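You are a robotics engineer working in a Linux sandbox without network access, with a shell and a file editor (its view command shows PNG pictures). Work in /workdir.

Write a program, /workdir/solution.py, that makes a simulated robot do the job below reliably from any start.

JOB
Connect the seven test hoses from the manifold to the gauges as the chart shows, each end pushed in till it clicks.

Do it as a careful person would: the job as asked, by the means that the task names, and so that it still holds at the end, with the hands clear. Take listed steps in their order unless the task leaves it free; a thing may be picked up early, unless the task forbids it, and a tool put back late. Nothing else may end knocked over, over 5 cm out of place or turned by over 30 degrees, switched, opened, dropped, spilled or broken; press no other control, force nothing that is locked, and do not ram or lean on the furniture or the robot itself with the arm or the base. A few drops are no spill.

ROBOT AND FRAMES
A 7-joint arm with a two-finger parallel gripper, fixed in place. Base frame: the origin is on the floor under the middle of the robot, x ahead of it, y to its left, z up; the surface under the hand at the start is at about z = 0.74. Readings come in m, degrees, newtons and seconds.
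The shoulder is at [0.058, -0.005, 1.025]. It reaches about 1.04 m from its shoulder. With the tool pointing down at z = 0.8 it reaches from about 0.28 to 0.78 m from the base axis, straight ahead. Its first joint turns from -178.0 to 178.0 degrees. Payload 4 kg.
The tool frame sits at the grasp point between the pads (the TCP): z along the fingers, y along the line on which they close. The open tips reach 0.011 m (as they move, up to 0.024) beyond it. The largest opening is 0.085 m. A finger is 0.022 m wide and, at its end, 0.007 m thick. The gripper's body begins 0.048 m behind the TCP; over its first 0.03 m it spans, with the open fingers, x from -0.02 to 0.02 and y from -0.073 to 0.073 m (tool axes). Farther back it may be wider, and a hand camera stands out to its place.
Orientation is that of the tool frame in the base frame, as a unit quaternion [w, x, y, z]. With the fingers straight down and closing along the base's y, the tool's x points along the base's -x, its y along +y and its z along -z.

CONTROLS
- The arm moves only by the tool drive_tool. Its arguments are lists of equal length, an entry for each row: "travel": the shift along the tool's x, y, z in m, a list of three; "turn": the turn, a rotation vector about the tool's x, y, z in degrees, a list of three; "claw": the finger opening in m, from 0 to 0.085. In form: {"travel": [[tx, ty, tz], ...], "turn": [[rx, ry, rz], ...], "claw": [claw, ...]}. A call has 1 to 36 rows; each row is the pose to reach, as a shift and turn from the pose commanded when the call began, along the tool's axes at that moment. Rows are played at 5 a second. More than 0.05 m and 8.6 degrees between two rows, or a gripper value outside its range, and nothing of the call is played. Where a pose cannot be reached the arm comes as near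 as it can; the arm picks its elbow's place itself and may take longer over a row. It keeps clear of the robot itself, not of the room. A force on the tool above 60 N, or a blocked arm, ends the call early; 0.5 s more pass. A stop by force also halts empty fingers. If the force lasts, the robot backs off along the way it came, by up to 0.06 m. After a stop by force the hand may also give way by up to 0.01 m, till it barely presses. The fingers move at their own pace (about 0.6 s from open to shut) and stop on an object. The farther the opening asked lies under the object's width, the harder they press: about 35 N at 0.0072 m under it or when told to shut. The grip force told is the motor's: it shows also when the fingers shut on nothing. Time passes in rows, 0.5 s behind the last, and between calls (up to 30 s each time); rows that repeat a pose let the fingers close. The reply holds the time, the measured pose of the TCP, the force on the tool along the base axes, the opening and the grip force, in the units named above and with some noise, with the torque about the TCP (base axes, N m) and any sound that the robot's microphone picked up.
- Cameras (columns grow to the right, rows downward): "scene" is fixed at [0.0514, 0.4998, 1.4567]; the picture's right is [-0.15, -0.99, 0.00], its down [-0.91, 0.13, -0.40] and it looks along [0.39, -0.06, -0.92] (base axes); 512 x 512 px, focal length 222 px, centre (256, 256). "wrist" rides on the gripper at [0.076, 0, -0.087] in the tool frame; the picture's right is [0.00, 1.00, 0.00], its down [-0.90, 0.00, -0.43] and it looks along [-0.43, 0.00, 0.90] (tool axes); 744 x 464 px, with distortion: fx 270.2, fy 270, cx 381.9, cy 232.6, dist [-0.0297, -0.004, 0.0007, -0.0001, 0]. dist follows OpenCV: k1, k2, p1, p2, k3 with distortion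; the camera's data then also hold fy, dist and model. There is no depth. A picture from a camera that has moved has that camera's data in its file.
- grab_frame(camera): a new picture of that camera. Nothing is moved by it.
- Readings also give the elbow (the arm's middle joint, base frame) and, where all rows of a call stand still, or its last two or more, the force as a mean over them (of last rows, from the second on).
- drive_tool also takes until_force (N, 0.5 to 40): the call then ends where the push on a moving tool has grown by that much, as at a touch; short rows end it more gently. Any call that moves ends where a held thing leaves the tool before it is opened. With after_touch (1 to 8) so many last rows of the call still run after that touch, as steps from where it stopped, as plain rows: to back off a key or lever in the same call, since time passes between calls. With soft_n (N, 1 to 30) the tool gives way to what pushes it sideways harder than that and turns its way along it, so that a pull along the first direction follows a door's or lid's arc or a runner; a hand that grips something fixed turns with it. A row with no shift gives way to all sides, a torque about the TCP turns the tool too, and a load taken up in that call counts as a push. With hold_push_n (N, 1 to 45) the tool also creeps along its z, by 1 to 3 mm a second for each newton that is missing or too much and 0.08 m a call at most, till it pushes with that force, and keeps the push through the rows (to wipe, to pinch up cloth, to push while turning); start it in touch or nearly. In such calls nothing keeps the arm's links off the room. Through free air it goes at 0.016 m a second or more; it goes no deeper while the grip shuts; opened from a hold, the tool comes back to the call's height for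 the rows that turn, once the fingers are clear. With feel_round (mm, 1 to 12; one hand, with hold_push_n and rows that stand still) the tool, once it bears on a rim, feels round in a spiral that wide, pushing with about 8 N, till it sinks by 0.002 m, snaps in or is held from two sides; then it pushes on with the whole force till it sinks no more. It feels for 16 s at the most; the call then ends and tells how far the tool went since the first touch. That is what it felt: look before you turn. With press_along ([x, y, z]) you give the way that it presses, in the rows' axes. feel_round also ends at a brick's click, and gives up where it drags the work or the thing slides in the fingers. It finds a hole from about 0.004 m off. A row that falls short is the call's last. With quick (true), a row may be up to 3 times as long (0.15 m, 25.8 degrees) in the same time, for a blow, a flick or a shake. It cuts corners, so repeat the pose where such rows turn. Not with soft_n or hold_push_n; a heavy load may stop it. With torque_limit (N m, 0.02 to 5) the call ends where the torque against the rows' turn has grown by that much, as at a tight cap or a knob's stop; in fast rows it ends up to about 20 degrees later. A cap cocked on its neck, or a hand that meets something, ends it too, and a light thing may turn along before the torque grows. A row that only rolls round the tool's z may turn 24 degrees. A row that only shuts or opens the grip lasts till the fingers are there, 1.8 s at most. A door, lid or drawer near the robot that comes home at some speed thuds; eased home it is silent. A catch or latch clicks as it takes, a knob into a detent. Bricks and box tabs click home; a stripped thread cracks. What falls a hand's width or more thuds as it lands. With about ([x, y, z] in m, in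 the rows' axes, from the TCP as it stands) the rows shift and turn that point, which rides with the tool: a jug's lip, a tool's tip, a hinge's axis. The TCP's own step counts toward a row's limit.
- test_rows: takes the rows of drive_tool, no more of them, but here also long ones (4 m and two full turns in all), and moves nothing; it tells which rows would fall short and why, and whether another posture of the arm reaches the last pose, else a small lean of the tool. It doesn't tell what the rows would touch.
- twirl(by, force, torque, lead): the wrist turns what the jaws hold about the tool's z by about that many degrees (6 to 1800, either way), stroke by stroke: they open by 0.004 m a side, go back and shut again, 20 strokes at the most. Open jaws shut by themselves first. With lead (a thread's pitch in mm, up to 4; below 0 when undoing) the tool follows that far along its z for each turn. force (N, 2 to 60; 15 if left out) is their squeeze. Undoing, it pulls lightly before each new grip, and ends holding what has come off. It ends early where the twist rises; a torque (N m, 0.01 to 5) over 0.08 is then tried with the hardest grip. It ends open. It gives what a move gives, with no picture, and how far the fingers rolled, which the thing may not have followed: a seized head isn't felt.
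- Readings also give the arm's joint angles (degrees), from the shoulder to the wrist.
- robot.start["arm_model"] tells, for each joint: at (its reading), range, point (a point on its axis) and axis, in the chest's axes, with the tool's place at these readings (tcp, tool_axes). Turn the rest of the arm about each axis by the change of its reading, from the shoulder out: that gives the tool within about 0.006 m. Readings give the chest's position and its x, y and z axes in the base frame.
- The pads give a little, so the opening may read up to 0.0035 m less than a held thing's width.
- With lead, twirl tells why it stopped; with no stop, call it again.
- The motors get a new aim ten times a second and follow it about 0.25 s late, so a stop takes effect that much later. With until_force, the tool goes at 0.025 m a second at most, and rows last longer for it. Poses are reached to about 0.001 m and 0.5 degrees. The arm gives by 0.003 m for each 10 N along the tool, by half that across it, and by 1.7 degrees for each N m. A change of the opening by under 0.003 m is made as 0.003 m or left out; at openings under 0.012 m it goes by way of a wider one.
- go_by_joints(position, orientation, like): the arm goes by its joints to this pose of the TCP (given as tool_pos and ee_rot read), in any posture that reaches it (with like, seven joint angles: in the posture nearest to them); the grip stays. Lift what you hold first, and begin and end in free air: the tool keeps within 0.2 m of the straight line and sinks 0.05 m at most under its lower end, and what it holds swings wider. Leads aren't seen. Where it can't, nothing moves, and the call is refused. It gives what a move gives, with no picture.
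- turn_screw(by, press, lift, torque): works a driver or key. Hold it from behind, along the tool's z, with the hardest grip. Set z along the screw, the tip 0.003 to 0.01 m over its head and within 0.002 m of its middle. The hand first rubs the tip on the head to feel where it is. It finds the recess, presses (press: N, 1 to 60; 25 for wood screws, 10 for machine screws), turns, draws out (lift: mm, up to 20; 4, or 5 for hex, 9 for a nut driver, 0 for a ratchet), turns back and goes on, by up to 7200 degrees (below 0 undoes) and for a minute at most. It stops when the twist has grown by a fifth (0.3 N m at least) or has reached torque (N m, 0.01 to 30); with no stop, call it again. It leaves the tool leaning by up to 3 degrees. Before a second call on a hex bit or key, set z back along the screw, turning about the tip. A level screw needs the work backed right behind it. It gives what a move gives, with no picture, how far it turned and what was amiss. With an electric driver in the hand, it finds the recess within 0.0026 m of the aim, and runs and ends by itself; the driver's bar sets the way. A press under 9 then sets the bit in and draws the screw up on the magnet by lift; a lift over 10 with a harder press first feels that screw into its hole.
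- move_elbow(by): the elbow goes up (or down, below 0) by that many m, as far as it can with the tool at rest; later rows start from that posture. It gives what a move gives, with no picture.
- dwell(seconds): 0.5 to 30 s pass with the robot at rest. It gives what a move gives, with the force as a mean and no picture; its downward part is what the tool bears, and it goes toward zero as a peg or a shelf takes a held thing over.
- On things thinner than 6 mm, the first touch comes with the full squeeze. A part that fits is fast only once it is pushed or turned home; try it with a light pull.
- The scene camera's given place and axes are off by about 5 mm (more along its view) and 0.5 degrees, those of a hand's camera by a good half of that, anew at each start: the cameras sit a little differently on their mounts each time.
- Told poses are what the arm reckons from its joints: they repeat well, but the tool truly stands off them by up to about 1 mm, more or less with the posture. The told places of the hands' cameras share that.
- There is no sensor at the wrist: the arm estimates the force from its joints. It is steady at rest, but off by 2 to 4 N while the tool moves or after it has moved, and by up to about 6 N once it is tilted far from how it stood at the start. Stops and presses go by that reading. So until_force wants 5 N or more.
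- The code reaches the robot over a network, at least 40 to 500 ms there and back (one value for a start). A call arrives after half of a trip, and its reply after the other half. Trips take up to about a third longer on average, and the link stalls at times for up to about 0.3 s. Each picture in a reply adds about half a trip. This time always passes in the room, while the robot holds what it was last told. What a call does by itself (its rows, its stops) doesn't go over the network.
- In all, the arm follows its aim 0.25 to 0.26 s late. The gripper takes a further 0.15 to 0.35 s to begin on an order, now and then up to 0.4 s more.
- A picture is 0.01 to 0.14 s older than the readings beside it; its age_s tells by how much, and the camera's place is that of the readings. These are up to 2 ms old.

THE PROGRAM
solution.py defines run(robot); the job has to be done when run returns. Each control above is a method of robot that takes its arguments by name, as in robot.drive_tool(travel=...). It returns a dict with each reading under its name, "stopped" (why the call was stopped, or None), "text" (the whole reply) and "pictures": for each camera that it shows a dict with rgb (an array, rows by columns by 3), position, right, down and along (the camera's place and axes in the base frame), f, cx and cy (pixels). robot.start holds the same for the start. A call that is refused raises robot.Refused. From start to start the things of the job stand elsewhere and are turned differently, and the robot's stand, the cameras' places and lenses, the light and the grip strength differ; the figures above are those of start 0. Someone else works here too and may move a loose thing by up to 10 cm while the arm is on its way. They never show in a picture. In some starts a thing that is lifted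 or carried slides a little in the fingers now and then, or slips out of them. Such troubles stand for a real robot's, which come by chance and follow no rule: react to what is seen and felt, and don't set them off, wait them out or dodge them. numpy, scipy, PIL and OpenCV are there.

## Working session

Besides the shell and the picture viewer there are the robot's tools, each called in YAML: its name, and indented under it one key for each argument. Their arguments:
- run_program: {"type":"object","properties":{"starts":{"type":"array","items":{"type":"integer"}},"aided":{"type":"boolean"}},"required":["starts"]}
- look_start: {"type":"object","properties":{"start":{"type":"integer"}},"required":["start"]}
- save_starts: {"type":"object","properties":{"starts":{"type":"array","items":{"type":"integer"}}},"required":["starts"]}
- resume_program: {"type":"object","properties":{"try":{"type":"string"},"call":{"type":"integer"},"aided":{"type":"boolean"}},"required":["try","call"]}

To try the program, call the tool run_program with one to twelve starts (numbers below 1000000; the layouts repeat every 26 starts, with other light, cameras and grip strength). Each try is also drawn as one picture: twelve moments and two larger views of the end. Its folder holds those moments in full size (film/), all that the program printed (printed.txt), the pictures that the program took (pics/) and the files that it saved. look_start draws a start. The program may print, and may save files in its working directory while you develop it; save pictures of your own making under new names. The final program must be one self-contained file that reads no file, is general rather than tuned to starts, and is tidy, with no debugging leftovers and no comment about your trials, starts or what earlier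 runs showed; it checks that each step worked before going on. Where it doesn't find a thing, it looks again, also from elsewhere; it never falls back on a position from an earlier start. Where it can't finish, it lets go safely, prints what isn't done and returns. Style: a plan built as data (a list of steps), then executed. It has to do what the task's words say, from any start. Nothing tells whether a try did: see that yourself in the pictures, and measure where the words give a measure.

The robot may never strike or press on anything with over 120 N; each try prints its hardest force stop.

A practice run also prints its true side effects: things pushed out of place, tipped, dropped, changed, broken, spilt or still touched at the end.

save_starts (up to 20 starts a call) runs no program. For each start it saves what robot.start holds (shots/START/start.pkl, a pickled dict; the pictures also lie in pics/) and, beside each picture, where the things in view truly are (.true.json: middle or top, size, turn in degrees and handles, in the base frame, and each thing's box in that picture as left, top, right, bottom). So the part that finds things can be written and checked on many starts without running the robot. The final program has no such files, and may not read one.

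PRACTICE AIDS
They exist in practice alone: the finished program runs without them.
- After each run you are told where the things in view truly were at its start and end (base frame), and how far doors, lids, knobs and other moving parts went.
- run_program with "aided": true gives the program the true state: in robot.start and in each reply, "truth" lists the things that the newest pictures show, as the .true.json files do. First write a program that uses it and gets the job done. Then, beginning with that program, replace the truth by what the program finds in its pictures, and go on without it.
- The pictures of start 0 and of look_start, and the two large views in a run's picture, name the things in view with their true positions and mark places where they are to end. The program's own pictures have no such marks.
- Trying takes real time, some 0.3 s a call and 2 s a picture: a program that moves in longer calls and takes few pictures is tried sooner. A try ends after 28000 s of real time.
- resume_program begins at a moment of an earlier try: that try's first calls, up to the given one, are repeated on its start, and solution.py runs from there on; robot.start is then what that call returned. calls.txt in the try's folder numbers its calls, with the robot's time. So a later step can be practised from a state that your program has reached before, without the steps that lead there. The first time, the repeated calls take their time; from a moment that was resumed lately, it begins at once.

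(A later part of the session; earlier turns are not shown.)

```bash
cd /workdir; cat src/k_job.py; cat src/j_plugger.py
```

```text
# ---------------------------------------------------------------- the job

Step = namedtuple("Step", "title action tries")
ROUNDS = 10
PATIENCE = 3600  # seconds after which nothing is tried a second time


def gauge_orders():
    """All orders of the hoses in which the gauges that are connected always stand in one unbroken run."""
    colours = sorted(CHART, key=lambda colour: ENDS[colour][1])
    orders = []
    for sides in product((0, -1), repeat=len(colours) - 1):
        rest = list(colours)
        orders.append(([rest.pop(side) for side in sides] + rest)[::-1])
    return orders


class Job:
    def __init__(self, robot):
        self.arm = Arm(robot)
        self.mover = Mover(self.arm)
        self.finder = Finder(self.mover)
        self.hand = Plugger(self.mover)
        self.setbacks = 0
        self.doubtful = []

    @property
    def room(self):
        return self.mover.room

    @property
    def late(self):
        return self.arm.reply["time"] > PATIENCE

    def take(self, colour, bias):
        """Take a hose by a plug, or by the hose itself where that is better by more than the bias."""
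        hand, pictures = self.hand, self.finder.locate(colour)
        choice = hand.plug_grasp(colour, self.setbacks)
        if choice.cost > bias:
            other = hand.hose_grasp(colour, self.setbacks)
            choice = other if other.cost + bias < choice.cost else choice
        if not np.isfinite(choice.cost):
            raise Setback(f"the {colour} hose cannot be taken")
        hand.pick(colour, choice, pictures, wary=self.setbacks % 2 == 0)

    def clear_way(self, colour):
        """Lay aside the hoses that hinder this one."""
        for other in self.room.hindering(colour) if not self.room.anchors(colour) else []:
            self.take(other, 1.5 - self.setbacks)
            self.hand.lay_down(aside=True)

    def connect(self, colour, ends):
        """Push plugs of a hose home till so many of its ends are seated. A hose that is held badly is laid down anew."""
        hand = self.hand
        if self.setbacks == 2:
            self.clear_way(colour)
        for moves in range(4):
            seated = len(self.room.anchors(colour))
            if seated >= ends:
                return
            self.take(colour, 2.5 + 3.5 * seated + 3 * moves if moves or self.setbacks % 3 < 2 else -3)
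            if hand.holds_well(1.3 + moves):
                hand.plug_in(22 + min(self.setbacks, 3), self.setbacks)
            else:
                hand.lay_down(chance=3 * (moves + self.setbacks))
        if len(self.room.anchors(colour)) < ends:
            raise Setback(f"no plug of the {colour} hose can be taken")

    def inspect(self):
        self.doubtful = self.finder.doubtful_plugs() if self.room.seated else []

    def press_doubtful(self):
        """Press home those plugs that do not seem to be all the way in."""
        for port in np.roll(self.doubtful, self.setbacks).tolist():
            if port in self.room.seated:
                self.hand.press_again(port, 3 * self.setbacks)
            self.doubtful.remove(port)

    def recover(self):
        """Get the hand free and into the open after a setback."""
        arm, hand = self.arm, self.hand
        with suppress(Setback):
            if hand.held and hand.along is None and arm.opening > 0.006 and arm.claw == 0:
                arm.aim = arm.pose
                hand.lay_down()
        with suppress(Setback):
            hand.give_up() if hand.held else hand.let_go()
        with suppress(Setback):
            if self.room:
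                self.mover.rise(0.25)

    def retire(self):
        """Take the hand up and away from the hoses."""
        if not self.mover.view(self.room.bench.world([0, -0.05, 0.45]), self.room.bench.ports, self.room.bench.ey):
            raise Setback("there is no clear way up")

    def unconnected(self):
        return [colour for colour in CHART if not self.room or len(self.room.anchors(colour)) < 2]

    def preparation(self):
        return [Step("find the bench", self.finder.find_bench, 4),
                Step("find the hoses", partial(self.finder.survey, CHART), 2)]

    def connections(self):
        """The steps for all hoses, in the order that needs the fewest of them laid aside. Each skips what is done."""
        hindering = {colour: self.room.hindering(colour) for colour in CHART}
        order = min(gauge_orders(), key=lambda order: len(
            {other for k, colour in enumerate(order) for other in hindering[colour] if other in order[k:]}))
        steps = [Step("find the plugs that came out", self.finder.find_pulled_plugs, 1)]
        for colour in order:
            steps += [Step(f"clear the way for the {colour} hose", partial(self.clear_way, colour), 2),
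                      Step(f"plug in one end of the {colour} hose", partial(self.connect, colour, 1), 6),
                      Step(f"plug in both ends of the {colour} hose", partial(self.connect, colour, 2), 8)]
        return steps + [Step("look at the plugs", self.inspect, 2),
                        Step("press doubtful plugs home", self.press_doubtful, 5),
                        Step("draw the hand back", self.retire, 3)]

    def perform(self, step):
        """Try a step till it has worked, a plug has come out or it is too late. Tells whether it has worked."""
        for self.setbacks in range(step.tries):
            try:
                step.action()
                return True
            except Setback as setback:
                print(f"{step.title}: {setback}")
                self.recover()
            if self.arm.pops or self.late:
                break
        return False

    def work_through(self, plan):
        """Perform the steps in their order, and begin again while a plug has come out or a hose is left."""
        for _ in range(ROUNDS):
            for step in plan:
                self.perform(step)
                if self.arm.pops:
                    break
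            if self.late or not (self.arm.pops or self.unconnected()):
                return

    def report(self):
        for colour in self.unconnected():
            print(f"Not done: the {colour} hose does not join port {CHART[colour][0]} to gauge {CHART[colour][1]}.")
        for port in self.doubtful:
            print(f"Not done: the plug in port {PORTS[port]} may not be all the way in.")
        if self.arm.pops:
            print("Not done: a plug has come out of its port.")


def run(robot):
    job = Job(robot)
    if all(job.perform(step) for step in job.preparation()):
        job.work_through(job.connections())
    job.report()
# ---------------------------------------------------------------- plugging in

# How the hand is set off while it pushes, in mm along its lean and beside it.
WIGGLE = ((0, 0), (2.5, 0), (-2.5, 0), (0, 1.5), (0, -1.5), (4.5, 0), (-4.5, 0))


class Plugger(Handler):
    """Brings held plugs into ports and pushes them home."""

    def __init__(self, mover):
        super().__init__(mover)
        self.squints = [0.0]

    @property
    def leans(self):
        return heading(self.bench.yaw + np.radians(np.arange(80, 281, 10)))

    def crowding(self, poses):
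        """How near the hand comes at tool poses to the room and to the limits of the arm."""
        solid, fingers, body = self.room.gaps(poses, 0.02, self.room.others(self.colour))
        return (self.mover.postures(poses)[1] + 600 * over(0.004, solid) + 200 * over(0.005, fingers)
                + 70 * over(0.02, body))

    def drawn_back(self, pose, shift):
        """A pose moved by as much of a shift as reach and room allow."""
        poses = stacked([shifted(pose, share * shift) for share in np.linspace(0, 1, 7)])
        cost = self.crowding(poses) + 2000 * over(0.001, self.room.gaps(poses, 0.022, [])[0])
        return pick_out(poses, np.r_[0, np.cumsum(cost[1:] - np.clip(cost[0], 0, 3) - 2)].argmin())

    def lean_costs(self, port, leans, holds):
        """What speaks against the hand leaning these ways at a port, for a plug that it holds as given."""
        room, top, hoses = self.room, self.bench.ports[port], self.room.others(self.colour)
        at_port = [self.crowding(holding(held, top - depth * UP, -UP, leans))
                   for held, depth in ((holds, 0.007), (holds, -0.05), (pushing_grip(), 0.012))]
        before = self.crowding(holding(holds, top + 0.012 * UP + 0.05 * leans, -UP, leans))
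        sight = top + 0.02 * UP + np.linspace(0.03, 0.12, 10)[:, None, None] * (leans + 0.3 * UP)
        hidden = over(0.008, np.minimum(room.solid_gap(sight), hose_gap(sight, hoses))).max(0)
        corridor = room.solid_gap(top + 0.03 * UP + np.linspace(0.025, 0.06, 8)[:, None, None] * leans).min(0)
        return np.max(at_port, 0) + 0.3 * np.minimum(before, 4) + 200 * hidden + 1000 * over(0.016, corridor)

    def lean_toward(self, port, other, chance):
        """The best lean at one port of a hose whose other end is seated.

        On the open manifold, a hose that curls away from its other end droops and comes back under the plug.
        """
        ports, leans = self.bench.ports, self.leans
        toward = unit(ports[other] - ports[port])
        cost = (self.lean_costs(port, leans, self.held) + 1.5 * over(leans @ toward, 0)
                + 4 * (port < other) * over(0, self.curl * np.cross(leans, UP) @ toward))
        if cost.min() > 15:
            raise Setback(f"the hand has no room at port {PORTS[port]}")
        return leans[(cost + chance * self.random.random(len(cost))).argmin()]

    def holds_well(self, slack):
        """Whether the hand holds a plug so that it has about as much room at the ports as with the best hold."""
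        if self.along is not None or self.held.way[2] < np.cos(np.radians(57)):
            return False
        best = Plug(PAD, np.array([np.cos(SQUARE.tilt), 0, np.sin(SQUARE.tilt)]), 1)
        now, at_best = (min(self.lean_costs(port, self.leans, holds).min() for port in ENDS[self.colour] if port != self.anchor)
                        for holds in (self.held, best))
        return now < at_best + slack

    def first_port(self):
        """For a loose hose: the port for the held plug, the lean there, and where the far end is left (bench frame)."""
        bench, options = self.bench, []
        lean, bearing = combinations(np.arange(len(self.leans)), np.radians(np.arange(0, 360, 5)))
        leans, ways = self.leans[lean], heading(bearing)
        bends = self.curl * np.cross(leans, UP)
        for port in ENDS[self.colour]:
            cost = self.lean_costs(port, self.leans, self.held)
            if cost.min() > 15:
                raise Setback(f"the hand has no room at port {PORTS[port]}")
            spots = bench.local(bench.ports[port] + LEASH * ways)
            cost = (cost[lean] - cost.min() + self.way_costs(port, bends, ways) + self.room.flop_costs(self.colour, port, bends)
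                    + np.interp(dot(leans, ways), [-0.3, -0.05, 1], [0, 0.5, 9])
                    + np.linalg.norm(spots - self.place_of(self.arm.pose), axis=1) + (port >= 7) * (1.5 - 0.2 * abs(port - 10)))
            best = np.argsort(cost)[:60]
            aside = np.cross(UP, ways[best])
            pointing = unit(unit(ways[best] + 0.8 * np.clip(2 * dot(leans[best], aside), -1, 1)[:, None] * aside) - 0.35 * UP)
            cost = cost[best] + 0.7 * self.taking_costs(Plug(self.sprung(port, bends[best], ways[best]), pointing, 1))
            options.append((cost.min(), port, leans[best[cost.argmin()]], spots[best[cost.argmin()]]))
        return min(options, key=lambda option: option[0])[1:]

    def port_shift(self, picture, port, lean):
        """How far a port lies off its reckoned place, going by the empty ports that show beside the plug."""
        ports, side, shifts = self.bench.ports, np.cross(UP, lean), []
        for k in np.flatnonzero(np.linalg.norm(ports - ports[port], axis=1) < 0.05):
            uv = None if k in self.room.seated else spot_port(picture, ports[k], 0.004)
            if uv is not None:
                ray = picture.rays(uv)[0]
                shift = picture.position - ports[k] + ray * (ports[k] - picture.position)[2] / ray[2]
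                shifts += [shift] * bool(abs(shift @ side) < 0.002)
        if not shifts:
            return np.median(self.squints) * side
        shift = np.mean(shifts, 0)
        self.squints.append(shift @ side)
        return (shift @ side) * side + 0.3 * (shift @ lean) * lean

    def line_up(self, port, lean, known, play):
        """See how the plug sits in the fingers over a port. Gives the place to aim its tip at."""
        arm, top = self.arm, self.bench.ports[port]
        arm.move(holding(known, top + 0.012 * UP, -UP, lean), step=0.015, rest=2)
        picture = arm.look()
        arm.aim = picture.tool
        self.held = fit_held(picture, known, play)
        if arm.opening < 0.0125:
            raise Setback("the plug is no longer held well")
        return top + self.port_shift(picture, port, lean)

    def depth(self, port):
        return (self.bench.ports[port] - tip_of(in_base(self.held, self.arm.pose)))[2]

    def sweep(self, top, lean, way, length):
        """Push a hose that lies across a port aside with the plug's nose."""
        arm = self.arm
        arm.move(shifted(arm.aim, 0.006 * UP), holding(self.held, top + 0.014 * way + 0.011 * UP, -UP, lean), step=0.005)
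        arm.feel(-0.0092 * UP, 5, 0.002)
        arm.feel(-(0.014 + length) * way, 8, 0.004)

    def enter(self, port, lean):
        """Feel for the hole with the plug's tip, always at the likeliest spot that is left."""
        arm, known, side, step = self.arm, self.held, np.cross(UP, lean), 0.00025
        spots = lattice(np.zeros(3), lean, side, 0.007, 0.004, step)
        for play in (0.3, 1.5):
            top = self.line_up(port, lean, known, play)
            belief = (1 + ((spots @ lean / 0.0016) ** 2 + (spots @ side / 0.0005) ** 2) / 3) ** -2.5
            arm.move(holding(self.held, top + 0.007 * UP, -UP, lean), step=0.005, degrees=4)
            for attempt in range(10):
                spot = spots.reshape(-1, 3)[ndimage.gaussian_filter(belief, 0.0006 / step).argmax()]
                rise = over(self.depth(port), -0.002)
                arm.move(shifted(arm.aim, rise * UP), holding(self.held, top + spot + (rise - self.depth(port)) * UP, -UP, lean), rest=1)
                arm.feel((self.depth(port) - 0.006) * UP, 5, 0.0012)
                if 0.0008 < self.depth(port) < 0.003:
                    arm.feel(-0.006 * UP, 10, 0.001)
                if self.depth(port) > 0.0028:
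                    found = arm.aim.R.T @ (top + spot - self.bench.ports[port])
                    self.held = self.held._replace(centre=self.held.centre - found)
                    return
                if self.depth(port) < -0.0028:
                    self.sweep(top, lean, unit((-1) ** attempt * lean + (-1) ** (attempt // 2) * 0.4 * side), 0.007)
                else:
                    belief *= 1 - 0.9 * np.exp(-0.5 * (np.linalg.norm(spots - spot, axis=-1) / 0.0008) ** 4)
            arm.move(shifted(arm.aim, 0.006 * UP))
        raise Setback(f"the plug did not find port {PORTS[port]}")

    def push(self, port, lean, force, enough=np.inf):
        """Press the held plug down a port till it clicks or is deep enough. Tells whether it clicked.

        The hand is kept over the port against the arm's give. Where the plug binds, the hand is set off
        in turn to all sides, first against the side to which it strayed.
        """
        arm, clicks = self.arm, self.arm.clicks
        line = holding(self.held, self.bench.ports[port] - self.depth(port) * UP, -UP, lean)
        arm.move(line, degrees=2, rest=2)
        unloaded, sunk, drift, stage = arm.force[2], 0.0, np.zeros(3), 0
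        offsets = np.zeros((len(WIGGLE), 3))
        for _ in range(10 + 3 * len(WIGGLE)):
            load, astray = arm.force[2] - unloaded, (line.p - arm.pose.p) * [1, 1, 0]
            if arm.clicks > clicks or self.depth(port) > enough + 0.002:
                break
            if self.depth(port) > (0.0135 if load < 5 else 0.019):
                self.room.unseat(port)
                raise Setback(f"the plug is not in port {PORTS[port]}")
            if load > force - 2 and np.linalg.norm(astray + offsets[stage]) < 0.001:
                if stage == 0:
                    offsets = 0.001 * np.array(WIGGLE) @ [np.copysign(1, drift @ lean) * lean, np.cross(UP, lean)]
                stage += 1
                if stage == len(WIGGLE) or self.depth(port) > enough:
                    break
            deeper = np.clip((force - load) / 2000, -0.002, 0.004)
            drift = (drift + 0.8 * (astray + offsets[stage])) * (1 + deeper / sunk * 0.5 if sunk > 0.005 else 1)
            sunk += deeper
            try:
                arm.move(shifted(line, drift - sunk * UP), step=0.003, rest=2)
            except Setback:
                if arm.clicks == clicks:
                    raise
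        arm.move(shifted(line, (arm.pose.p - line.p) * UP), step=0.008)
        return arm.clicks > clicks

    def take_ferrule(self, port, lean, depth):
        """Shut the open fingers on the ferrule of a plug that stands in a port. Tells whether it is there."""
        self.held = pushing_grip()
        self.arm.move(holding(self.held, self.bench.ports[port] - depth * UP, -UP, lean), step=0.01)
        self.arm.move(claw=0, rest=1)
        return 0.006 < self.arm.opening < 0.019

    def seat(self, port, lean, force):
        """Push a plug in as far as it goes easily, then take it by the ferrule and push on its shoulder.

        Tells whether it clicked. If not, it is held by its hexagon again.
        """
        arm, held = self.arm, self.held
        if self.push(port, lean, 11, 0.0055):
            return True
        if self.depth(port) > 0.0093:
            raise Setback("the plug has shifted in the fingers")
        depth = min(self.depth(port), 0.007)
        if depth < 0.0045:
            return False
        for more in (0, 2):
            arm.move(claw=0.022, rest=1)
            if not self.take_ferrule(port, lean, depth):
                raise Setback(f"the plug did not stay in port {PORTS[port]}")
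            if self.push(port, lean, force + more):
                return True
            if self.depth(port) > 0.015:
                raise Setback(f"the plug is not in port {PORTS[port]}")
        arm.move(claw=0.024, rest=1)
        arm.move(holding(held, self.bench.ports[port] - depth * UP, -UP, lean), step=0.01)
        arm.move(claw=0, rest=1)
        self.held = held
        return False

    def insert(self, port, lean, force):
        """Bring the held plug home. Where it won't go, a hose may be under it: it is drawn out and wipes the port clear."""
        arm, top = self.arm, self.bench.ports[port]
        way = self.bench.ey * np.sign(self.bench.local(top)[1] - GAUGE_ROW / 2)
        for attempt in range(3):
            if attempt:
                self.sweep(top, lean, (-1) ** (attempt + 1) * way, 0.034 - 0.007 * attempt)
                arm.move(shifted(arm.aim, 0.03 * UP), holding(self.held, top + 0.032 * UP, -UP, lean), step=0.015)
            self.enter(port, lean)
            if self.seat(port, lean, force):
                return
            if arm.feel(0.025 * UP, 2 * SNAG, 0.005):
                break
        raise Setback(f"the plug did not click in port {PORTS[port]}")

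    def approach(self, port, *poses):
        """Shift the hand through poses near a port, unless something is in the way."""
        for pose in poses:
            start = self.arm.aim
            if self.arm.feel(pose.p - start.p, 14, 0.01) and np.linalg.norm(pose.p - self.arm.pose.p) > 0.003:
                self.arm.move(start)
                raise Setback(f"something is in the way before port {PORTS[port]}")

    def leave(self, lean):
        """Let go of a seated plug and get clear of it: back from its hose, then up over the arches."""
        arm, start = self.arm, self.arm.aim
        back = self.drawn_back(start, 0.09 * lean + 0.03 * UP)
        self.let_go(0.022)
        if arm.feel(back.p - start.p, SNAG, 0.01):
            arm.move(Pose((start.p + arm.aim.p) / 2, start.R))
        self.mover.rise(0.22)
        arm.move(claw=READY)

    def plug_in(self, force, chance):
        room, bench, anchor = self.room, self.bench, self.anchor
        if anchor is None:
            port, lean, landing = self.first_port()
        else:
            port = sum(ENDS[self.colour]) - anchor
            lean, landing = self.lean_toward(port, anchor, chance), None
        ready = holding(self.held, bench.ports[port] + 0.012 * UP, -UP, lean)
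        before = self.drawn_back(ready, 0.06 * lean)
        self.carry_to(shifted(before, 0.03 * UP), landing)
        self.approach(port, before, ready)
        try:
            self.insert(port, lean, force)
        except Setback:
            self.arm.feel(0.02 * UP, 2 * SNAG, 0.005)
            raise
        room.seated[port], room.bends[port], room.misses = self.colour, self.curl * np.cross(lean, UP), []
        room.hoses[self.colour] = (trailing(room.ferrule(port), at_height(bench.world(landing), 0.008)) if anchor is None
                                   else arch(room.ferrule(anchor), room.ferrule(port)))
        self.leave(lean)

    def press_again(self, port, chance):
        """Come back to a seated plug that its hose may have drawn up a little, and press it home."""
        arm, self.colour, self.held, self.curl = self.arm, self.room.seated[port], pushing_grip(), 0.0
        try:
            lean = self.lean_toward(port, sum(ENDS[self.colour]) - port, chance)
            pose = holding(self.held, self.bench.ports[port] - 0.008 * UP, -UP, lean)
            back = self.drawn_back(pose, 0.09 * lean + 0.03 * UP)
            self.mover.travel(self.drawn_back(back, 0.09 * UP))
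            arm.move(claw=0.022)
            self.approach(port, back, pose)
            try:
                if not self.take_ferrule(port, lean, 0.008) and arm.opening < 0.006:
                    self.room.unseat(port)
                    raise Setback(f"the fingers found no plug in port {PORTS[port]}")
                self.push(port, lean, 22)
            finally:
                self.leave(lean)
        finally:
            self.colour = self.held = None
```

```bash
cd /workdir; for d in runs/041_start*; do echo "$d pops $(grep -c 'pop' $d/log.txt) thud $(grep -c 'thud' $d/log.txt) left $(grep -c 'left the tool' $d/log.txt) notdone: $(grep -i 'not done' $d/printed.txt $d/log.txt| head -2)"; done; cat dev/full.py; cat dev/hooks.py | head -120
```

```text
runs/041_start101 pops 0 thud 0 left 0 notdone: 
runs/041_start102 pops 0 thud 0 left 0 notdone: 
runs/041_start103 pops 0 thud 1 left 1 notdone: 
runs/041_start82 pops 0 thud 0 left 1 notdone: 
runs/041_start84 pops 0 thud 0 left 0 notdone: 
runs/041_start85 pops 0 thud 1 left 1 notdone: 
runs/041_start87 pops 0 thud 0 left 0 notdone: 
runs/041_start89 pops 0 thud 0 left 1 notdone: 
runs/041_start91 pops 0 thud 0 left 0 notdone: 
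runs/041_start95 pops 1 thud 2 left 4 notdone: 
runs/041_start96 pops 0 thud 1 left 3 notdone: 
runs/041_start99 pops 0 thud 0 left 1 notdone: 
class Enough(Exception): pass
_p3=Job.perform
def _perform3(self,step):
    if STEP[0]>=globals().get('LIMIT',99) or self.arm.robot.time>globals().get('TMAX',9999): raise Enough()
    ok=_p3(self,step)
    if not ok and globals().get('STOP',0): raise Enough()
    return ok
Job.perform=_perform3
_run=run
def run(robot):
    origin(robot)
    def go():
        try: _run(Counted(robot))
        except Enough: pass
    guarded(go)


# ---- development hooks (not part of the final program)
import pickle as _pk, time as _tm, traceback as _tb
np.set_printoptions(suppress=True,linewidth=170,precision=4)
LOG=[]; _TXT=open('log.txt','w'); CALLS=[0]; JOB=[None]; STEP=[0]
def log(*a):
    _TXT.write(' '.join(str(x) for x in a)+'\n'); _TXT.flush()
def plain(x):
    if isinstance(x,Picture): return ('pic',getattr(x,'index',None))
    if isinstance(x,Bench): return ('bench',x.origin[0],x.origin[1],x.yaw)
    if isinstance(x,(tuple,list)): return [plain(y) for y in x]
    if isinstance(x,dict): return {k:plain(v) for k,v in x.items()}
    if isinstance(x,np.ndarray): return x.copy()
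    return x if x is None or isinstance(x,(int,float,str,set,np.generic)) else str(type(x))
def rec(kind,**k):
    LOG.append(dict(kind=kind,call=CALLS[0],**plain(k)))
def dump(): _pk.dump(LOG,open('log.pkl','wb'))
class Counted:
    def __init__(s,r): s._r=r; s.start=r.start; s.Refused=r.Refused; s.truth=None; s.time=0
    def __getattr__(s,n):
        f=getattr(s._r,n)
        def g(**k):
            CALLS[0]+=1
            try: r=f(**k)
            except s._r.Refused as e:
                log('!'+str(CALLS[0]),n,'REFUSED',str(e)[:300],LL(np.array(k.get('position',[0,0,0]))),np.round(k.get('like',[]))); raise
            if r.get('truth'): s.truth=r['truth']
            if 'joint angles' in r:
                s.time=r['time']
                extra=[l for l in r['text'].splitlines() if l.startswith('heard') or 'reach' in l or 'short' in l]
                like=('like',[int(a) for a in k['like']]) if 'like' in k and np.abs(np.array(k['like'])-r['joint angles']).max()>12 else ''
                odd=(r['stopped'] and 'until_force' not in k) or extra
                log(('!' if odd else '')+str(CALLS[0]),n[:5],r['time'],len(k.get('travel',[])),'q',[int(a) for a in r['joint angles']],LL(np.array(r['tool_pos'])),'F',r.get('mean force',r['wrist_force']),'o',r['opening'],r['grip_force'],r['stopped'] or '',extra or '',like)
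                LOG.append(dict(kind='move',call=CALLS[0],n=n,time=r['time'],q=r['joint angles'],pose=tuple(read_pose(r)),F=r.get('mean force',r['wrist_force']),o=r['opening'],truth=[(t['name'],t['centre'],t.get('tilt')) for t in r.get('truth') or [] if 'hose' in t['name']]))
            return r
        return g
def LB(p): return '(%.0f %.0f %.0f)'%tuple(np.array(p)*1000)
def LL(p):
    j=JOB[0]
    return '(%.1f %.1f %.1f)'%tuple(j.mover.room.bench.local(p)*1000) if j and j.mover.room else str(p)
def PL(pl):
    b=JOB[0].mover.room.bench; w=pl.way@b.axes
    return '%s az%.0f el%.0f s%.2f'%(LL(pl.centre),np.degrees(np.arctan2(w[1],w[0])),np.degrees(np.arcsin(w[2])),pl.score)
def HH(h): return '%s pitch %.1f yaw %.1f %.2f'%((h.centre*1000).round(1),np.degrees(np.arctan2(h.way[0],h.way[2])),np.degrees(h.way[1]),h.score)
def TT(colour,near=None,r=0.08):
    j=JOB[0]; near=j.arm.pose.p if near is None else near
    T=[t for t in (j.arm.robot.truth or []) if t['name']==f'{colour} hose plug']
    return ' '.join('T%s tilt %s'%(LL(np.array(t['centre'])),t.get('tilt')) for t in T if np.linalg.norm(t['centre']-near)<r)
_look=Arm.look
def _look2(self,camera='wrist'):
    p=_look(self,camera); p.index=CALLS[0]
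    rec('pic',index=p.index,camera=camera,tool=p.tool,opening=self.opening,mount=self.mount.copy(),balance=self.balance.copy(),truth=getattr(self.robot,'truth',None),pose=self.pose)
    log(CALLS[0],'PIC',camera)
    return p
Arm.look=_look2
def state(j):
    a=j.arm; room=j.mover.room
    return dict(step=STEP[0],mount=a.mount,balance=a.balance,eyes=np.array(a.eyes),eye=a.eye,aim=a.aim,claw=a.claw,clicks=a.clicks,
      reply={k:v for k,v in a.reply.items() if k not in('pictures','truth')},bench=room and room.bench,hoses=room and room.hoses,seated=room and room.seated,colour=j.hand.colour,held=j.hand.held,along=j.hand.along,curl=j.hand.curl,far_end=j.hand.far_end,entangled=j.hand.entangled,bends=room and room.bends,squints=list(j.hand.squints),pops=a.pops,
      extra={k:v for k,v in vars(j).items() if isinstance(v,(int,float,list,dict,set,str))})
def un_hose(h): return Hose(h[0],h[1],[Plug(*p) for p in h[2]])
def restore(j,s):
    a=j.arm; a.mount,a.balance,a.eyes,a.eye,a.aim,a.claw,a.clicks=s['mount'],s['balance'],list(s['eyes']),Pose(*s['eye']),Pose(*s['aim']),s['claw'],s['clicks']
    a.reply=s['reply']; room=j.mover.room=Room(Bench(*s['bench'][1:]))
    room.hoses={c:un_hose(h) for c,h in s['hoses'].items()}; room.seated=dict(s['seated'])
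    j.hand.along=s.get('along'); j.hand.entangled=s.get('entangled',False); j.hand.curl=s.get('curl',0); j.hand.far_end=s['far_end'] if 'far_end' in s else s.get('far_part') and s['far_part'][0][0]; room.bends=dict(s.get('bends') or {p:np.zeros(3) for p in room.seated}); j.hand.squints=list(s.get('squints',[0.0])); a.pops=s.get('pops',0); j.hand.colour=s['colour']; j.hand.held=s['held'] and Plug(*s['held']); vars(j).update(s['extra'])
def watch(name,owner=None,say=None,keep=False,before=None):
    f=getattr(owner,name) if owner else globals()[name]
    def g(*a,**k):
        b=a[1:] if owner else a
        if keep: rec('state',at=name,args=b,state=state(JOB[0]))
        if before:
            try: log('>',CALLS[0],name,before(*a,**k))
            except Exception as e: log('>',CALLS[0],name,'HOOKERROR',repr(e))
        t=_tm.process_time()
        try: r=f(*a,**k)
        except Setback as e:
            log('<',CALLS[0],name,'SETBACK',e); raise
        t=_tm.process_time()-t
        rec(name,args=b,kw=k,result=r,cpu=t)
        if say:
            try: log('<',CALLS[0],name,'%.1fs'%t,say(r,*a,**k))
            except Exception as e: log('<',CALLS[0],name,'HOOKERROR',repr(e))
        return r
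    setattr(owner,name,g) if owner else globals().__setitem__(name,g)
def GG(c): return 'none' if c.handle is None else 'cost %.1f %s tilt %.0f roll %.0f depth %.1f claw %.0f flip %d'%(c.cost,PL(c.handle),np.degrees(c.grasp.tilt),np.degrees(c.grasp.roll),c.grasp.depth*1000,c.grasp.claw*1000,c.grasp.flip)
def HO(h): return 'none' if not h else 'r%.2f '%(rating(h) if h.seen is not None else 0)+' | '.join(PL(p) for p in h.plugs)
def AZ(v):
    w=v@JOB[0].mover.room.bench.axes; return '%.0f'%np.degrees(np.arctan2(w[1],w[0]))
```

```bash
cd /workdir; cat lg.sh; echo; ./lg.sh 041_start95 1120 1260 170 | cut -c1-190 | tail -70; cat src/h_finder.py | sed -n 120,186p
```

```text
#!/bin/bash
# lg.sh RUN from to [width] [all]
d=/workdir/runs/$1; [ -d $d ] || d=$(ls -d /workdir/runs/$1*|tail -1)
f="PIC|^[0-9]+ (drive|go_by|dwell)"; [ -n "$5" ] && f="PIC"
awk -v a=${2:-0} -v b=${3:-99999} '{s=$0; sub(/^[^0-9]*/,"",s); if ($0!~/^PRINT|^  |FAILED/) n=s+0; if(n>=a&&n<=b) print}' $d/log.txt | grep -vE "$f" | cut -c1-${4:-190}

< 1124 enter 0.2s depth 3.2 [-6.6  0.  22.4] pitch 55.2 yaw 0.9 0.43 
< 1131 push 0.0s False depth 6.3 
!1141 drive 3143.2 3 q [-36, 74, 21, 29, 20, 69, 94] (-137.9 124.7 91.5) F [2.42, 1.11, 14.08] o 0.0089 35.1  ['heard: snap'] 
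< 1142 push 0.0s True depth 12.9 
===== 1146 t=3157 look at the plugs
< 1162 plug_rises 1.3s 6 pics 0.0/0.48 -0.5/0.48 -0.5/0.56 0.2/0.41 2.5/0.61 0.5/0.51 -0.2/0.60 0.2/0.48 2.3/0.55 0.0/0.44 0.8/0.57 0.8/0.46 -0.2/0.53 0.2/0.49
< 1162 doubtful_plugs 1.8s ['E', 'INLET', 'G', 'RETURN', 'C', 'TOOL', 'F', 'PILOT', 'A', 'RELIEF', 'D', 'LOW', 'B', 'HIGH']['C', 'A']
===== 1162 t=3199 press doubtful plugs home
> 1162 press_again C 
< 1162 lean_toward 0.0s C lean -90
< 1202 push 0.1s False depth 14.2 
< 1206 press_again 0.2s C 
> 1206 press_again A 
< 1206 lean_toward 0.0s A lean -130
< 1245 push 0.1s False depth 14.5 
< 1249 press_again 0.2s A 
===== 1249 t=3375 draw the hand back
                points, seen = trace_hose(pictures, colour, plug.centre - 0.025 * plug.way, -plug.way, 0.13, self.room.ferrule(port))
                hoses.append(Hose(points[::-1], seen[::-1], [plug]))
        return [hose._replace(plugs=[plug for plug in hose.plugs if plug.score > 0.68 or not self.deceptive(plug.centre)])
                for hose in hoses]

    def deceptive(self, point):
        """Whether a plug at a point would be on the fixtures, in the air, or where the fingers have found none before."""
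        return (self.bench.surface(point) > TABLE or point[2] > TABLE + 0.035
                or any(np.linalg.norm(point - miss) < 0.02 for miss in self.room.misses))

    def locate_free_end(self, colour, port):
        """Follow a hose from its seated end to its other plug. Gives the pictures that show it."""
        bench, room, top = self.bench, self.room, self.bench.ports[port]
        end = room.hoses[colour].points[-1]
        away = unit((end - top) * [1, 1, 0])
        side = np.cross(UP, away)
        region = np.array([end + along * away + beside * side for along in (-0.08, 0, 0.08) for beside in (-0.07, 0.07)]
                          + [top, top + 0.12 * UP, (top + end) / 2 + 0.1 * UP])
        pictures = self.mover.views([at_height(end, 0.26) - 0.03 * away + 0.09 * k * side for k in (-1, 1)], region, bench.ey)
        for attempt in range(4):
            hoses = self.free_ends(pictures, colour, port)
            hose = max(hoses, key=end_rating)
            if end_rating(hose) > 0.87 and hose.plugs[0].score > 0.6 - 0.03 * attempt:
                break
            rooted = hoses[0].seen[:25].mean() > 0.35
            hose = hoses[0]._replace(plugs=[])
            if attempt == 3 and not rooted:
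                raise Setback(f"the free end of the {colour} hose was not found")
            if attempt < 3:
                middle = hose.points[-3] if rooted else top + 0.14 * heading(attempt * 2.1 + bench.yaw)
                region = lattice(middle, bench.ex, bench.ey, 0.08, 0.08, 0.08).reshape(-1, 3)
                height = 0.22 + 0.04 * attempt if rooted else 0.36
                pictures = pictures[-4:] + self.look_around(middle, region, heading(bench.yaw + attempt), height, 0.09, 2)
        room.hoses[colour] = hose
        self.refresh(pictures, colour)
        return pictures

    def find_pulled_plugs(self):
        """After plugs were heard to come out, find the ports that have lost them."""
        bench, room = self.bench, self.room
        if not self.arm.pops:
            return
        spots = [bench.world([x, y, 0.33]) for x, y in ((-0.13, -0.06), (0, -0.1), (0.13, -0.06), (0.17, 0.12), (-0.17, 0.12))]
        pictures = self.mover.views(spots, bench.ports, bench.ey)
        holes = {port: sum(spot_port(picture, bench.ports[port], 0.003) is not None for picture in pictures)
                 for port in room.seated}
        for port in sorted(holes, key=holes.get, reverse=True)[:self.arm.pops]:
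            if holes[port] > 1:
                room.unseat(port)
        self.arm.pops = 0

    def doubtful_plugs(self):
        """The ports whose plugs, seen from the side, stand out or do not show."""
        bench, room = self.bench, self.room
        plugs = [(colour, room.seated_plug(port)) for port, colour in room.seated.items()]
        region = np.array([plug.centre for _, plug in plugs])
        spots = bench.world([[side * x, y, 0.19] for side in (-1, 1)
                             for x, y in ((0.08, -0.15), (0.19, -0.11), (0.26, 0.01))[::side]])
        pictures = [self.mover.view(spot, region, spot - region.mean(0), -0.6) for spot in spots]
        rises, scores = plug_rises([*filter(None, pictures)], plugs)
        return [port for port, rise, score in zip(room.seated, rises, scores) if rise > 0.0018 or score < 0.2]

    def locate(self, colour):
        ports = self.room.anchors(colour)
        return self.locate_free_end(colour, ports[0]) if ports else self.locate_loose(colour)
```

View /workdir/runs/041_start95/film.png

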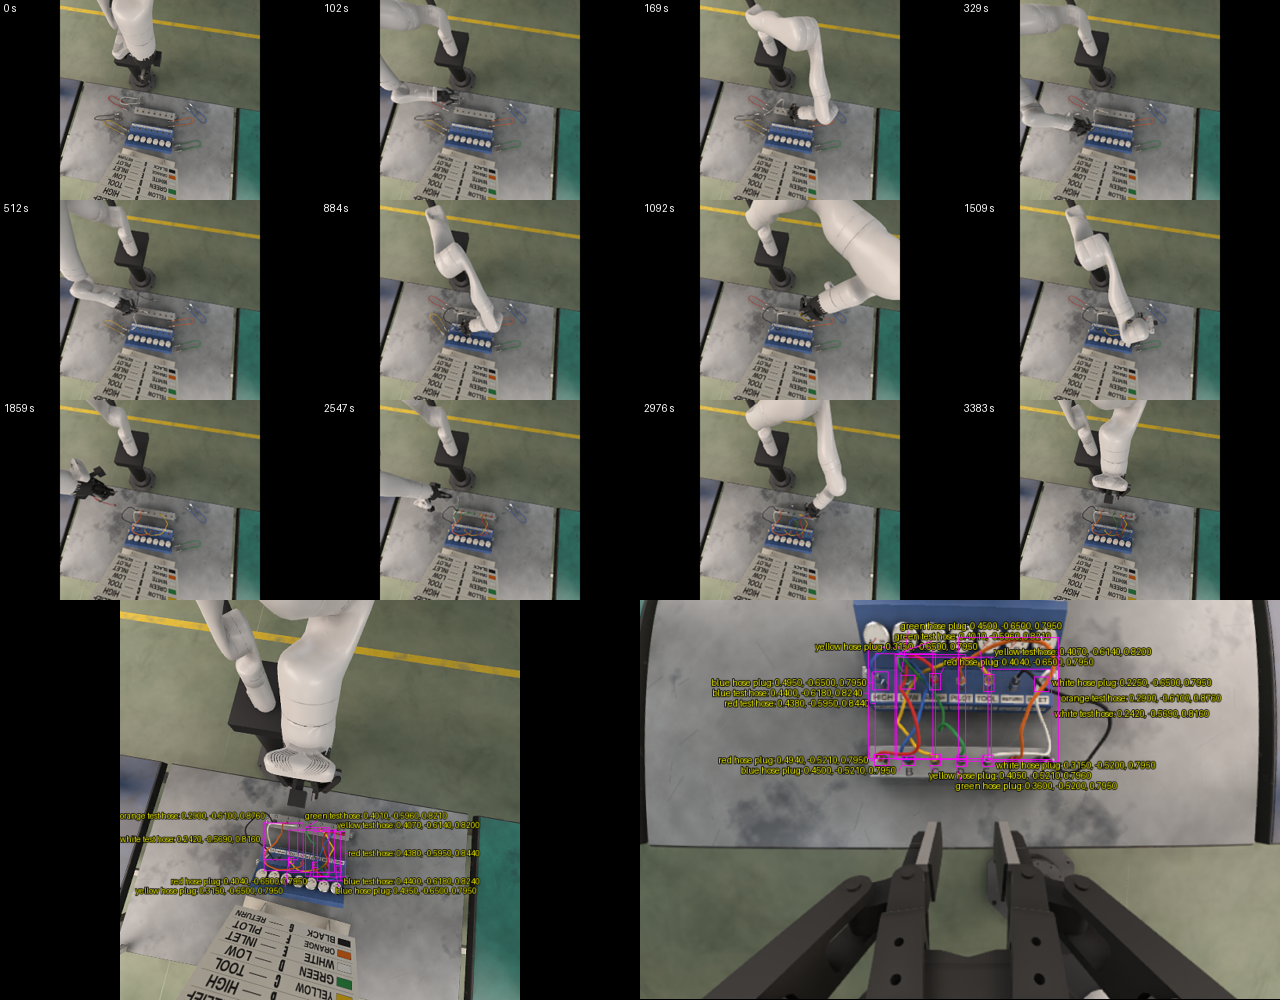

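```bash
cd /workdir; grep -E "=====|PRINT|heard: (pop|thud)|left the tool" runs/041_start85/log.txt | cut -c1-170
```

```text
===== 2 t=1 find the bench
===== 13 t=23 find the hoses
===== 33 t=68 find the plugs that came out
===== 33 t=68 clear the way for the white hose
===== 33 t=68 plug in one end of the white hose
===== 73 t=168 plug in both ends of the white hose
===== 139 t=346 clear the way for the black hose
===== 139 t=346 plug in one end of the black hose
===== 373 t=689 plug in both ends of the black hose
PRINT plug in both ends of the black hose: the black plug is no longer where it was
PRINT plug in both ends of the black hose: the fingers did not get hold of the black hose
PRINT plug in both ends of the black hose: the fingers did not get hold of the black hose
PRINT plug in both ends of the black hose: the fingers did not get hold of the black hose
PRINT plug in both ends of the black hose: the plug did not find port RETURN
PRINT plug in both ends of the black hose: the plug did not find port RETURN
PRINT plug in both ends of the black hose: the plug did not find port RETURN
PRINT plug in both ends of the black hose: the plug did not find port RETURN
===== FAILED plug in both ends of the black hose
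===== 883 t=1841 clear the way for the yellow hose
===== 883 t=1841 plug in one end of the yellow hose
===== 970 t=2051 plug in both ends of the yellow hose
PRINT plug in both ends of the yellow hose: the plug did not find port TOOL
PRINT plug in both ends of the yellow hose: the plug did not find port TOOL
!1138 drive 2448.7 16 q [94, 37, 15, 71, 16, 89, -60] (-155.0 -52.6 259.8) F [-1.2, -1.6, 0.1] o 0.0 29.6 stopped in row 14: the held thing left the tool; the commanded p
PRINT plug in both ends of the yellow hose: the hand was stopped
===== 1199 t=2569 clear the way for the orange hose
===== 1199 t=2569 plug in one end of the orange hose
===== 1329 t=2811 plug in both ends of the orange hose
PRINT plug in both ends of the orange hose: the plug did not find port PILOT
===== 1453 t=3104 clear the way for the red hose
===== 1453 t=3104 plug in one end of the red hose
===== 1523 t=3265 plug in both ends of the red hose
===== 1573 t=3379 clear the way for the green hose
===== 1573 t=3379 plug in one end of the green hose
===== 1639 t=3533 plug in both ends of the green hose
===== 1681 t=3635 clear the way for the blue hose
===== 1681 t=3635 plug in one end of the blue hose
===== 1788 t=3853 plug in both ends of the blue hose
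```

View /workdir/runs/041_start85/film.png

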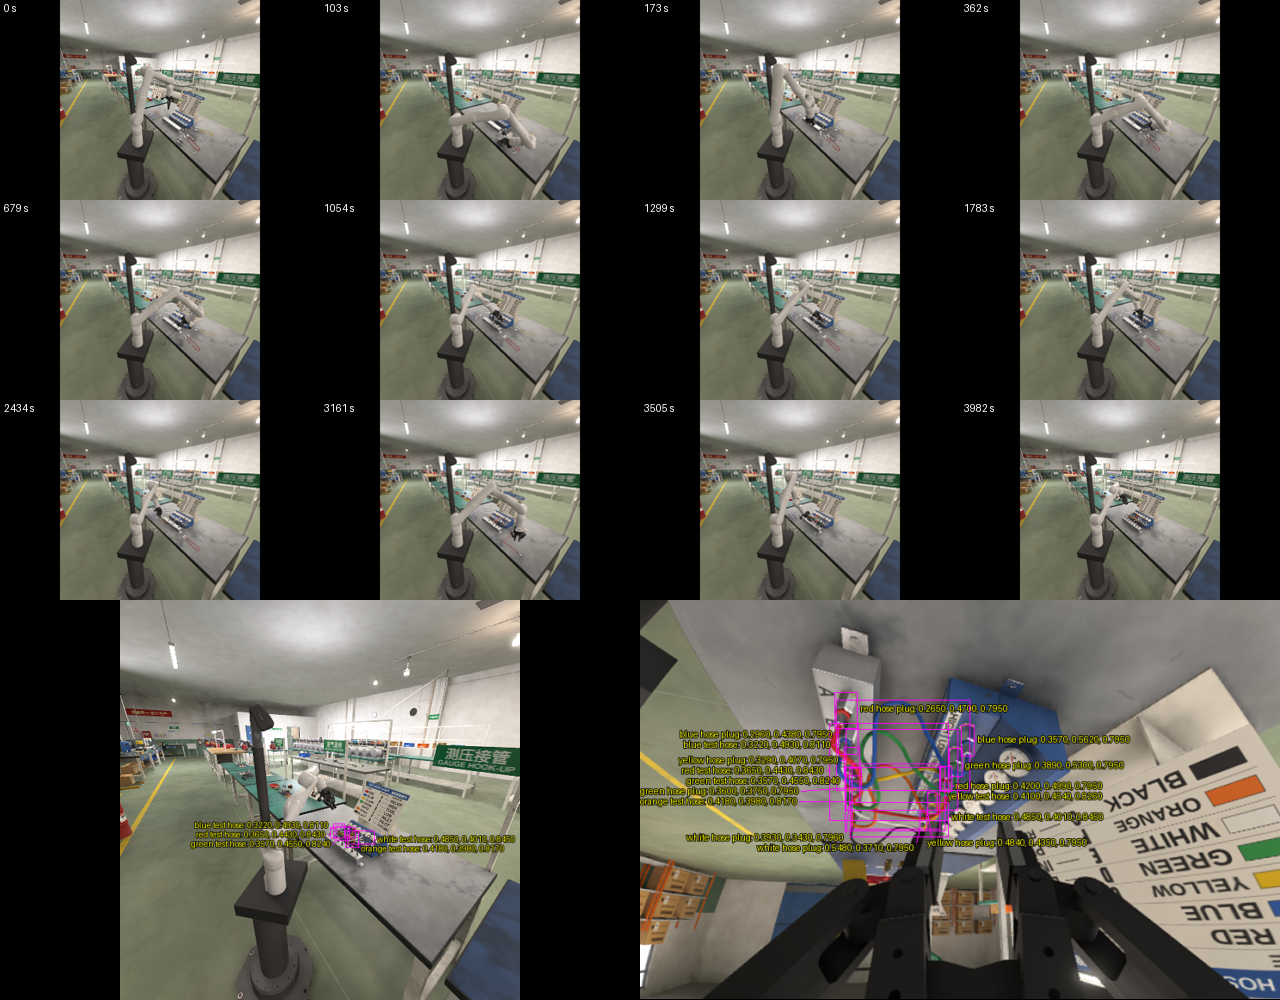

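```bash
cd /workdir; grep -E "line_up|port_shift|enter|fit_held|lean_toward|first_port|find_bench|calibrate" runs/041_start85/log.txt | cut -c1-170 | head -120
```

```text
< 13 calibrate 1.0s [-1.9605  4.4061  4.9858  9.5361  4.512  -3.4942]
< 42 first_port 0.9s E lean 170 land (239 -93 42)
< 53 fit_held 0.2s [-6.3 -0.6 21.8] pitch 35.2 yaw -1.1 0.71 from [-5.8  0.2 22.3] pitch 34.5 yaw -0.1 0.67  M(45.7 -0.1 79.4)
< 53 port_shift 0.0s -1.0 1.0 n2
< 57 enter 0.2s depth 4.9 [-5.4  0.4 21.2] pitch 35.2 yaw -1.1 0.71 
< 100 lean_toward 0.0s INLET lean -20
< 110 fit_held 0.2s [-6.5 -0.8 21.2] pitch 55.1 yaw -1.6 0.59 from [-6.9  0.1 20.9] pitch 54.9 yaw 0.0 0.54  M(135.7 130.8 78.8)
< 110 port_shift 0.0s 0.0 0.5 n2
< 118 enter 0.2s depth 5.5 [-7.2 -0.3 22.2] pitch 55.1 yaw -1.6 0.59 
< 148 first_port 0.8s G lean 10 land (-52 -105 42)
< 162 fit_held 0.2s [-6.6 -0.7 19.4] pitch 35.6 yaw -0.5 0.67 from [-5.5  0.5 21.2] pitch 34.0 yaw -0.0 0.71  M(134.5 0.3 81.2)
< 162 port_shift 0.0s -0.6 -2.0 n3
< 174 enter 0.2s depth 3.0 [-8.2 -2.7 20.4] pitch 35.6 yaw -0.5 0.67 
< 276 fit_held 0.2s [-9.1 -0.6 19.2] pitch 36.1 yaw 0.3 0.53 from [-8.2 -2.7 20.4] pitch 35.6 yaw -0.5 0.67  M(135.2 -1.5 80.6)
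< 276 port_shift 0.0s -0.8 -1.6 n4
< 280 enter 0.2s depth 4.1 [-8.4 -2.2 18.7] pitch 36.1 yaw 0.3 0.53 
< 479 lean_toward 0.0s RETURN lean -160
< 490 fit_held 0.2s [-5.4 -0.1 22.3] pitch 46.2 yaw -1.0 0.56 from [-6.  -1.  21.7] pitch 44.9 yaw 0.1 0.79  M(90.3 131.8 78.3)
< 490 port_shift 0.0s 0.0 -0.8 n4
< 514 fit_held 0.2s [-5.7 -0.2 22.2] pitch 54.0 yaw -1.8 0.55 from [-6.  -1.  21.7] pitch 44.9 yaw 0.1 0.79  M(89.1 129.8 78.3)
< 514 port_shift 0.0s 0.0 -0.8 n4
< 536 enter SETBACK the plug did not find port RETURN
< 578 lean_toward 0.0s RETURN lean -140
< 588 fit_held 0.2s [-5.4 -0.6 21.1] pitch 45.7 yaw -0.7 0.51 from [-6.2  0.7 20.3] pitch 44.8 yaw 0.1 0.57  M(89.6 126.5 76.4)
< 588 port_shift 0.0s 0.0 -0.8 n4
< 612 fit_held 0.2s [-6.2 -0.9 23. ] pitch 49.2 yaw -1.6 0.50 from [-6.2  0.7 20.3] pitch 44.8 yaw 0.1 0.57  M(94.2 134.2 77.3)
< 612 port_shift 0.0s 0.0 -0.8 n4
< 634 enter SETBACK the plug did not find port RETURN
< 657 lean_toward 0.0s RETURN lean 170
< 668 fit_held 0.2s [-8.4 -0.3 17.3] pitch 34.2 yaw -1.2 0.40 from [-5.5  0.1 21.6] pitch 34.2 yaw -0.1 0.66  M(88.8 128.8 85.3)
< 668 port_shift 0.0s 0.0 -0.8 n4
< 722 fit_held 0.2s [-10.1  -0.1  17.3] pitch 29.2 yaw 9.4 0.45 from [-5.5  0.1 21.6] pitch 34.2 yaw -0.1 0.66  M(92.3 127.7 85.2)
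< 722 port_shift 0.0s 0.0 -0.8 n4
< 774 enter SETBACK the plug did not find port RETURN
< 797 lean_toward 0.0s RETURN lean -160
< 807 fit_held 0.2s [-7.  -0.8 20.2] pitch 25.0 yaw 0.5 0.50 from [-6.5 -0.2 21.4] pitch 24.0 yaw 0.1 0.59  M(90.3 129.2 80.6)
< 807 port_shift 0.0s 0.0 -0.8 n4
< 858 fit_held 0.2s [-7.3 -0.5 21.9] pitch 16.9 yaw -4.0 0.46 from [-6.5 -0.2 21.4] pitch 24.0 yaw 0.1 0.59  M(92.2 129.2 78.3)
< 858 port_shift 0.0s 0.0 -0.8 n4
< 880 enter SETBACK the plug did not find port RETURN
< 933 first_port 0.6s C lean 170 land (140 -110 42)
< 946 fit_held 0.2s [-6.4 -0.2 21.3] pitch 46.0 yaw -0.5 0.76 from [-6.6  0.4 21.1] pitch 44.9 yaw -0.2 0.76  M(-44.8 -0.3 79.2)
< 946 port_shift 0.0s 0.0 -0.8 n4
< 950 enter 0.2s depth 4.8 [-6.4 -1.  21.3] pitch 46.0 yaw -0.5 0.76 
< 979 lean_toward 0.0s TOOL lean 180
< 989 fit_held 0.2s [-5.8 -0.7 21.1] pitch 46.4 yaw 0.8 0.74 from [-6.4 -0.5 20.6] pitch 45.1 yaw 0.1 0.77  M(44.9 129.9 79.2)
< 989 port_shift 0.0s 0.0 -0.8 n4
< 1013 fit_held 0.2s [-5.7 -0.7 20.9] pitch 46.9 yaw 0.8 0.76 from [-6.4 -0.5 20.6] pitch 45.1 yaw 0.1 0.77  M(45.7 130.5 78.3)
< 1013 port_shift 0.0s 0.0 -0.8 n4
< 1035 enter SETBACK the plug did not find port TOOL
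< 1057 lean_toward 0.0s TOOL lean -150
< 1067 fit_held 0.2s [-5.9  0.1 20.7] pitch 55.8 yaw -2.6 0.58 from [-5.8 -0.4 20.7] pitch 55.2 yaw -0.1 0.80  M(45.4 130.1 81.3)
< 1067 port_shift 0.0s 0.0 -0.8 n4
< 1091 fit_held 0.2s [-5.8  0.1 20.8] pitch 54.9 yaw -3.0 0.58 from [-5.8 -0.4 20.7] pitch 55.2 yaw -0.1 0.80  M(43.9 131.1 79.2)
< 1091 port_shift 0.0s 0.0 -0.8 n4
< 1113 enter SETBACK the plug did not find port TOOL
< 1154 lean_toward 0.0s TOOL lean 180
< 1164 fit_held 0.2s [-2.7 -1.2 25.3] pitch 45.0 yaw -1.3 0.44 from [-6.6  0.3 21.2] pitch 45.5 yaw -0.3 0.60  M(45.7 128.1 74.7)
< 1164 port_shift 0.0s 0.0 -0.8 n4
< 1170 enter 0.2s depth 3.3 [-1.8 -2.  24.4] pitch 45.0 yaw -1.3 0.44 
< 1228 first_port 0.6s F lean -140 land (297 -58 42)
< 1242 fit_held 0.2s [-7.3 -0.7 20. ] pitch 35.5 yaw 0.3 0.51 from [-6.5 -1.  21.1] pitch 33.8 yaw -0.2 0.82  M(89.8 -0.0 79.2)
< 1242 port_shift 0.0s 0.0 -0.8 n4
< 1266 fit_held 0.2s [-7.5  0.  19.9] pitch 37.1 yaw -2.3 0.55 from [-6.5 -1.  21.1] pitch 33.8 yaw -0.2 0.82  M(89.0 0.8 80.6)
< 1266 port_shift 0.0s 0.0 -0.8 n4
< 1284 enter 0.5s depth 4.0 [-8.5  0.1 20.7] pitch 37.1 yaw -2.3 0.55 
< 1338 lean_toward 0.0s PILOT lean 180
< 1348 fit_held 0.2s [-5.4 -0.8 21.9] pitch 33.8 yaw -0.1 0.50 from [-6.3 -0.2 20.6] pitch 33.9 yaw -0.1 0.74  M(0.7 130.3 77.5)
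< 1348 port_shift 0.0s 0.0 -0.8 n4
< 1372 fit_held 0.2s [-5.7  0.  22.7] pitch 39.7 yaw 5.2 0.44 from [-6.3 -0.2 20.6] pitch 33.9 yaw -0.1 0.74  M(1.4 130.2 76.0)
< 1372 port_shift 0.0s -1.3 0.5 n5
< 1395 enter SETBACK the plug did not find port PILOT
< 1418 lean_toward 0.0s PILOT lean 170
< 1428 fit_held 0.2s [-6.2 -0.  21.6] pitch 34.5 yaw 1.0 0.62 from [-6.   0.5 21.8] pitch 33.9 yaw 0.1 0.86  M(-0.4 130.1 79.8)
< 1428 port_shift 0.0s -1.2 -0.2 n6
< 1435 enter 0.3s depth 2.9 [-4.2 -0.1 20.2] pitch 34.5 yaw 1.0 0.62 
< 1484 first_port 0.8s A lean -100 land (-329 93 42)
< 1498 fit_held 0.2s [-5.7 -0.6 22.3] pitch 45.4 yaw -0.6 0.68 from [-6.1 -0.2 21.7] pitch 44.9 yaw -0.1 0.84  M(-134.7 1.2 77.0)
< 1498 port_shift 0.0s -0.0 -0.1 n6
< 1504 enter 0.3s depth 5.4 [-4.8 -0.7 21.4] pitch 45.4 yaw -0.6 0.68 
< 1532 lean_toward 0.0s RELIEF lean 180
< 1542 fit_held 0.3s [-6.2 -0.3 20.1] pitch 46.3 yaw -0.8 0.72 from [-5.5  0.3 20.8] pitch 44.9 yaw 0.3 0.76  M(-45.7 130.0 80.7)
< 1542 port_shift 0.0s -0.0 -0.1 n6
< 1553 enter 0.3s depth 3.2 [-4.5 -0.4 18.3] pitch 46.3 yaw -0.8 0.72 
< 1606 first_port 0.7s D lean -120 land (201 -76 42)
< 1617 fit_held 0.2s [-6.4 -0.4 20.8] pitch 34.7 yaw 0.2 0.69 from [-5.8  0.3 21.6] pitch 33.9 yaw 0.2 0.78  M(0.9 -0.0 79.1)
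< 1617 port_shift 0.0s 0.0 -0.1 n6
< 1623 enter 0.2s depth 5.0 [-5.4 -0.4 20.1] pitch 34.7 yaw 0.2 0.69 
< 1648 lean_toward 0.0s LOW lean -170
< 1658 fit_held 0.2s [-6.3 -0.7 21.7] pitch 45.0 yaw -0.5 0.59 from [-6.9 -0.5 21. ] pitch 44.8 yaw -0.0 0.71  M(-89.1 130.4 78.5)
< 1658 port_shift 0.0s 0.0 -0.1 n6
< 1662 enter 0.3s depth 3.1 [-6.3 -0.8 21.7] pitch 45.0 yaw -0.5 0.59 
< 1710 first_port 0.9s B lean -120 land (104 -93 42)
< 1723 fit_held 0.2s [-6.4 -0.1 20.8] pitch 36.3 yaw 1.5 0.44 from [-6.2  0.3 21.1] pitch 34.0 yaw -0.2 0.73  M(-89.8 0.4 78.0)
< 1723 port_shift 0.0s 0.0 -0.1 n6
< 1747 fit_held 0.3s [-5.3 -0.3 22.3] pitch 48.3 yaw 1.0 0.45 from [-6.2  0.3 21.1] pitch 34.0 yaw -0.2 0.73  M(-89.3 -0.3 77.0)
< 1747 port_shift 0.0s 0.0 -0.1 n6
< 1751 enter 0.6s depth 3.0 [-5.3 -0.3 22.3] pitch 48.3 yaw 1.0 0.45 
< 1797 lean_toward 0.0s HIGH lean -160
< 1807 fit_held 0.2s [-5.3 -0.7 21.9] pitch 44.8 yaw -0.4 0.69 from [-6.2  0.2 20.9] pitch 45.1 yaw 0.0 0.65  M(-133.8 130.0 76.7)
< 1807 port_shift 0.0s 0.0 -0.1 n6
< 1821 enter 0.3s depth 3.0 [-7.1 -0.8 23.7] pitch 44.8 yaw -0.4 0.69 
```

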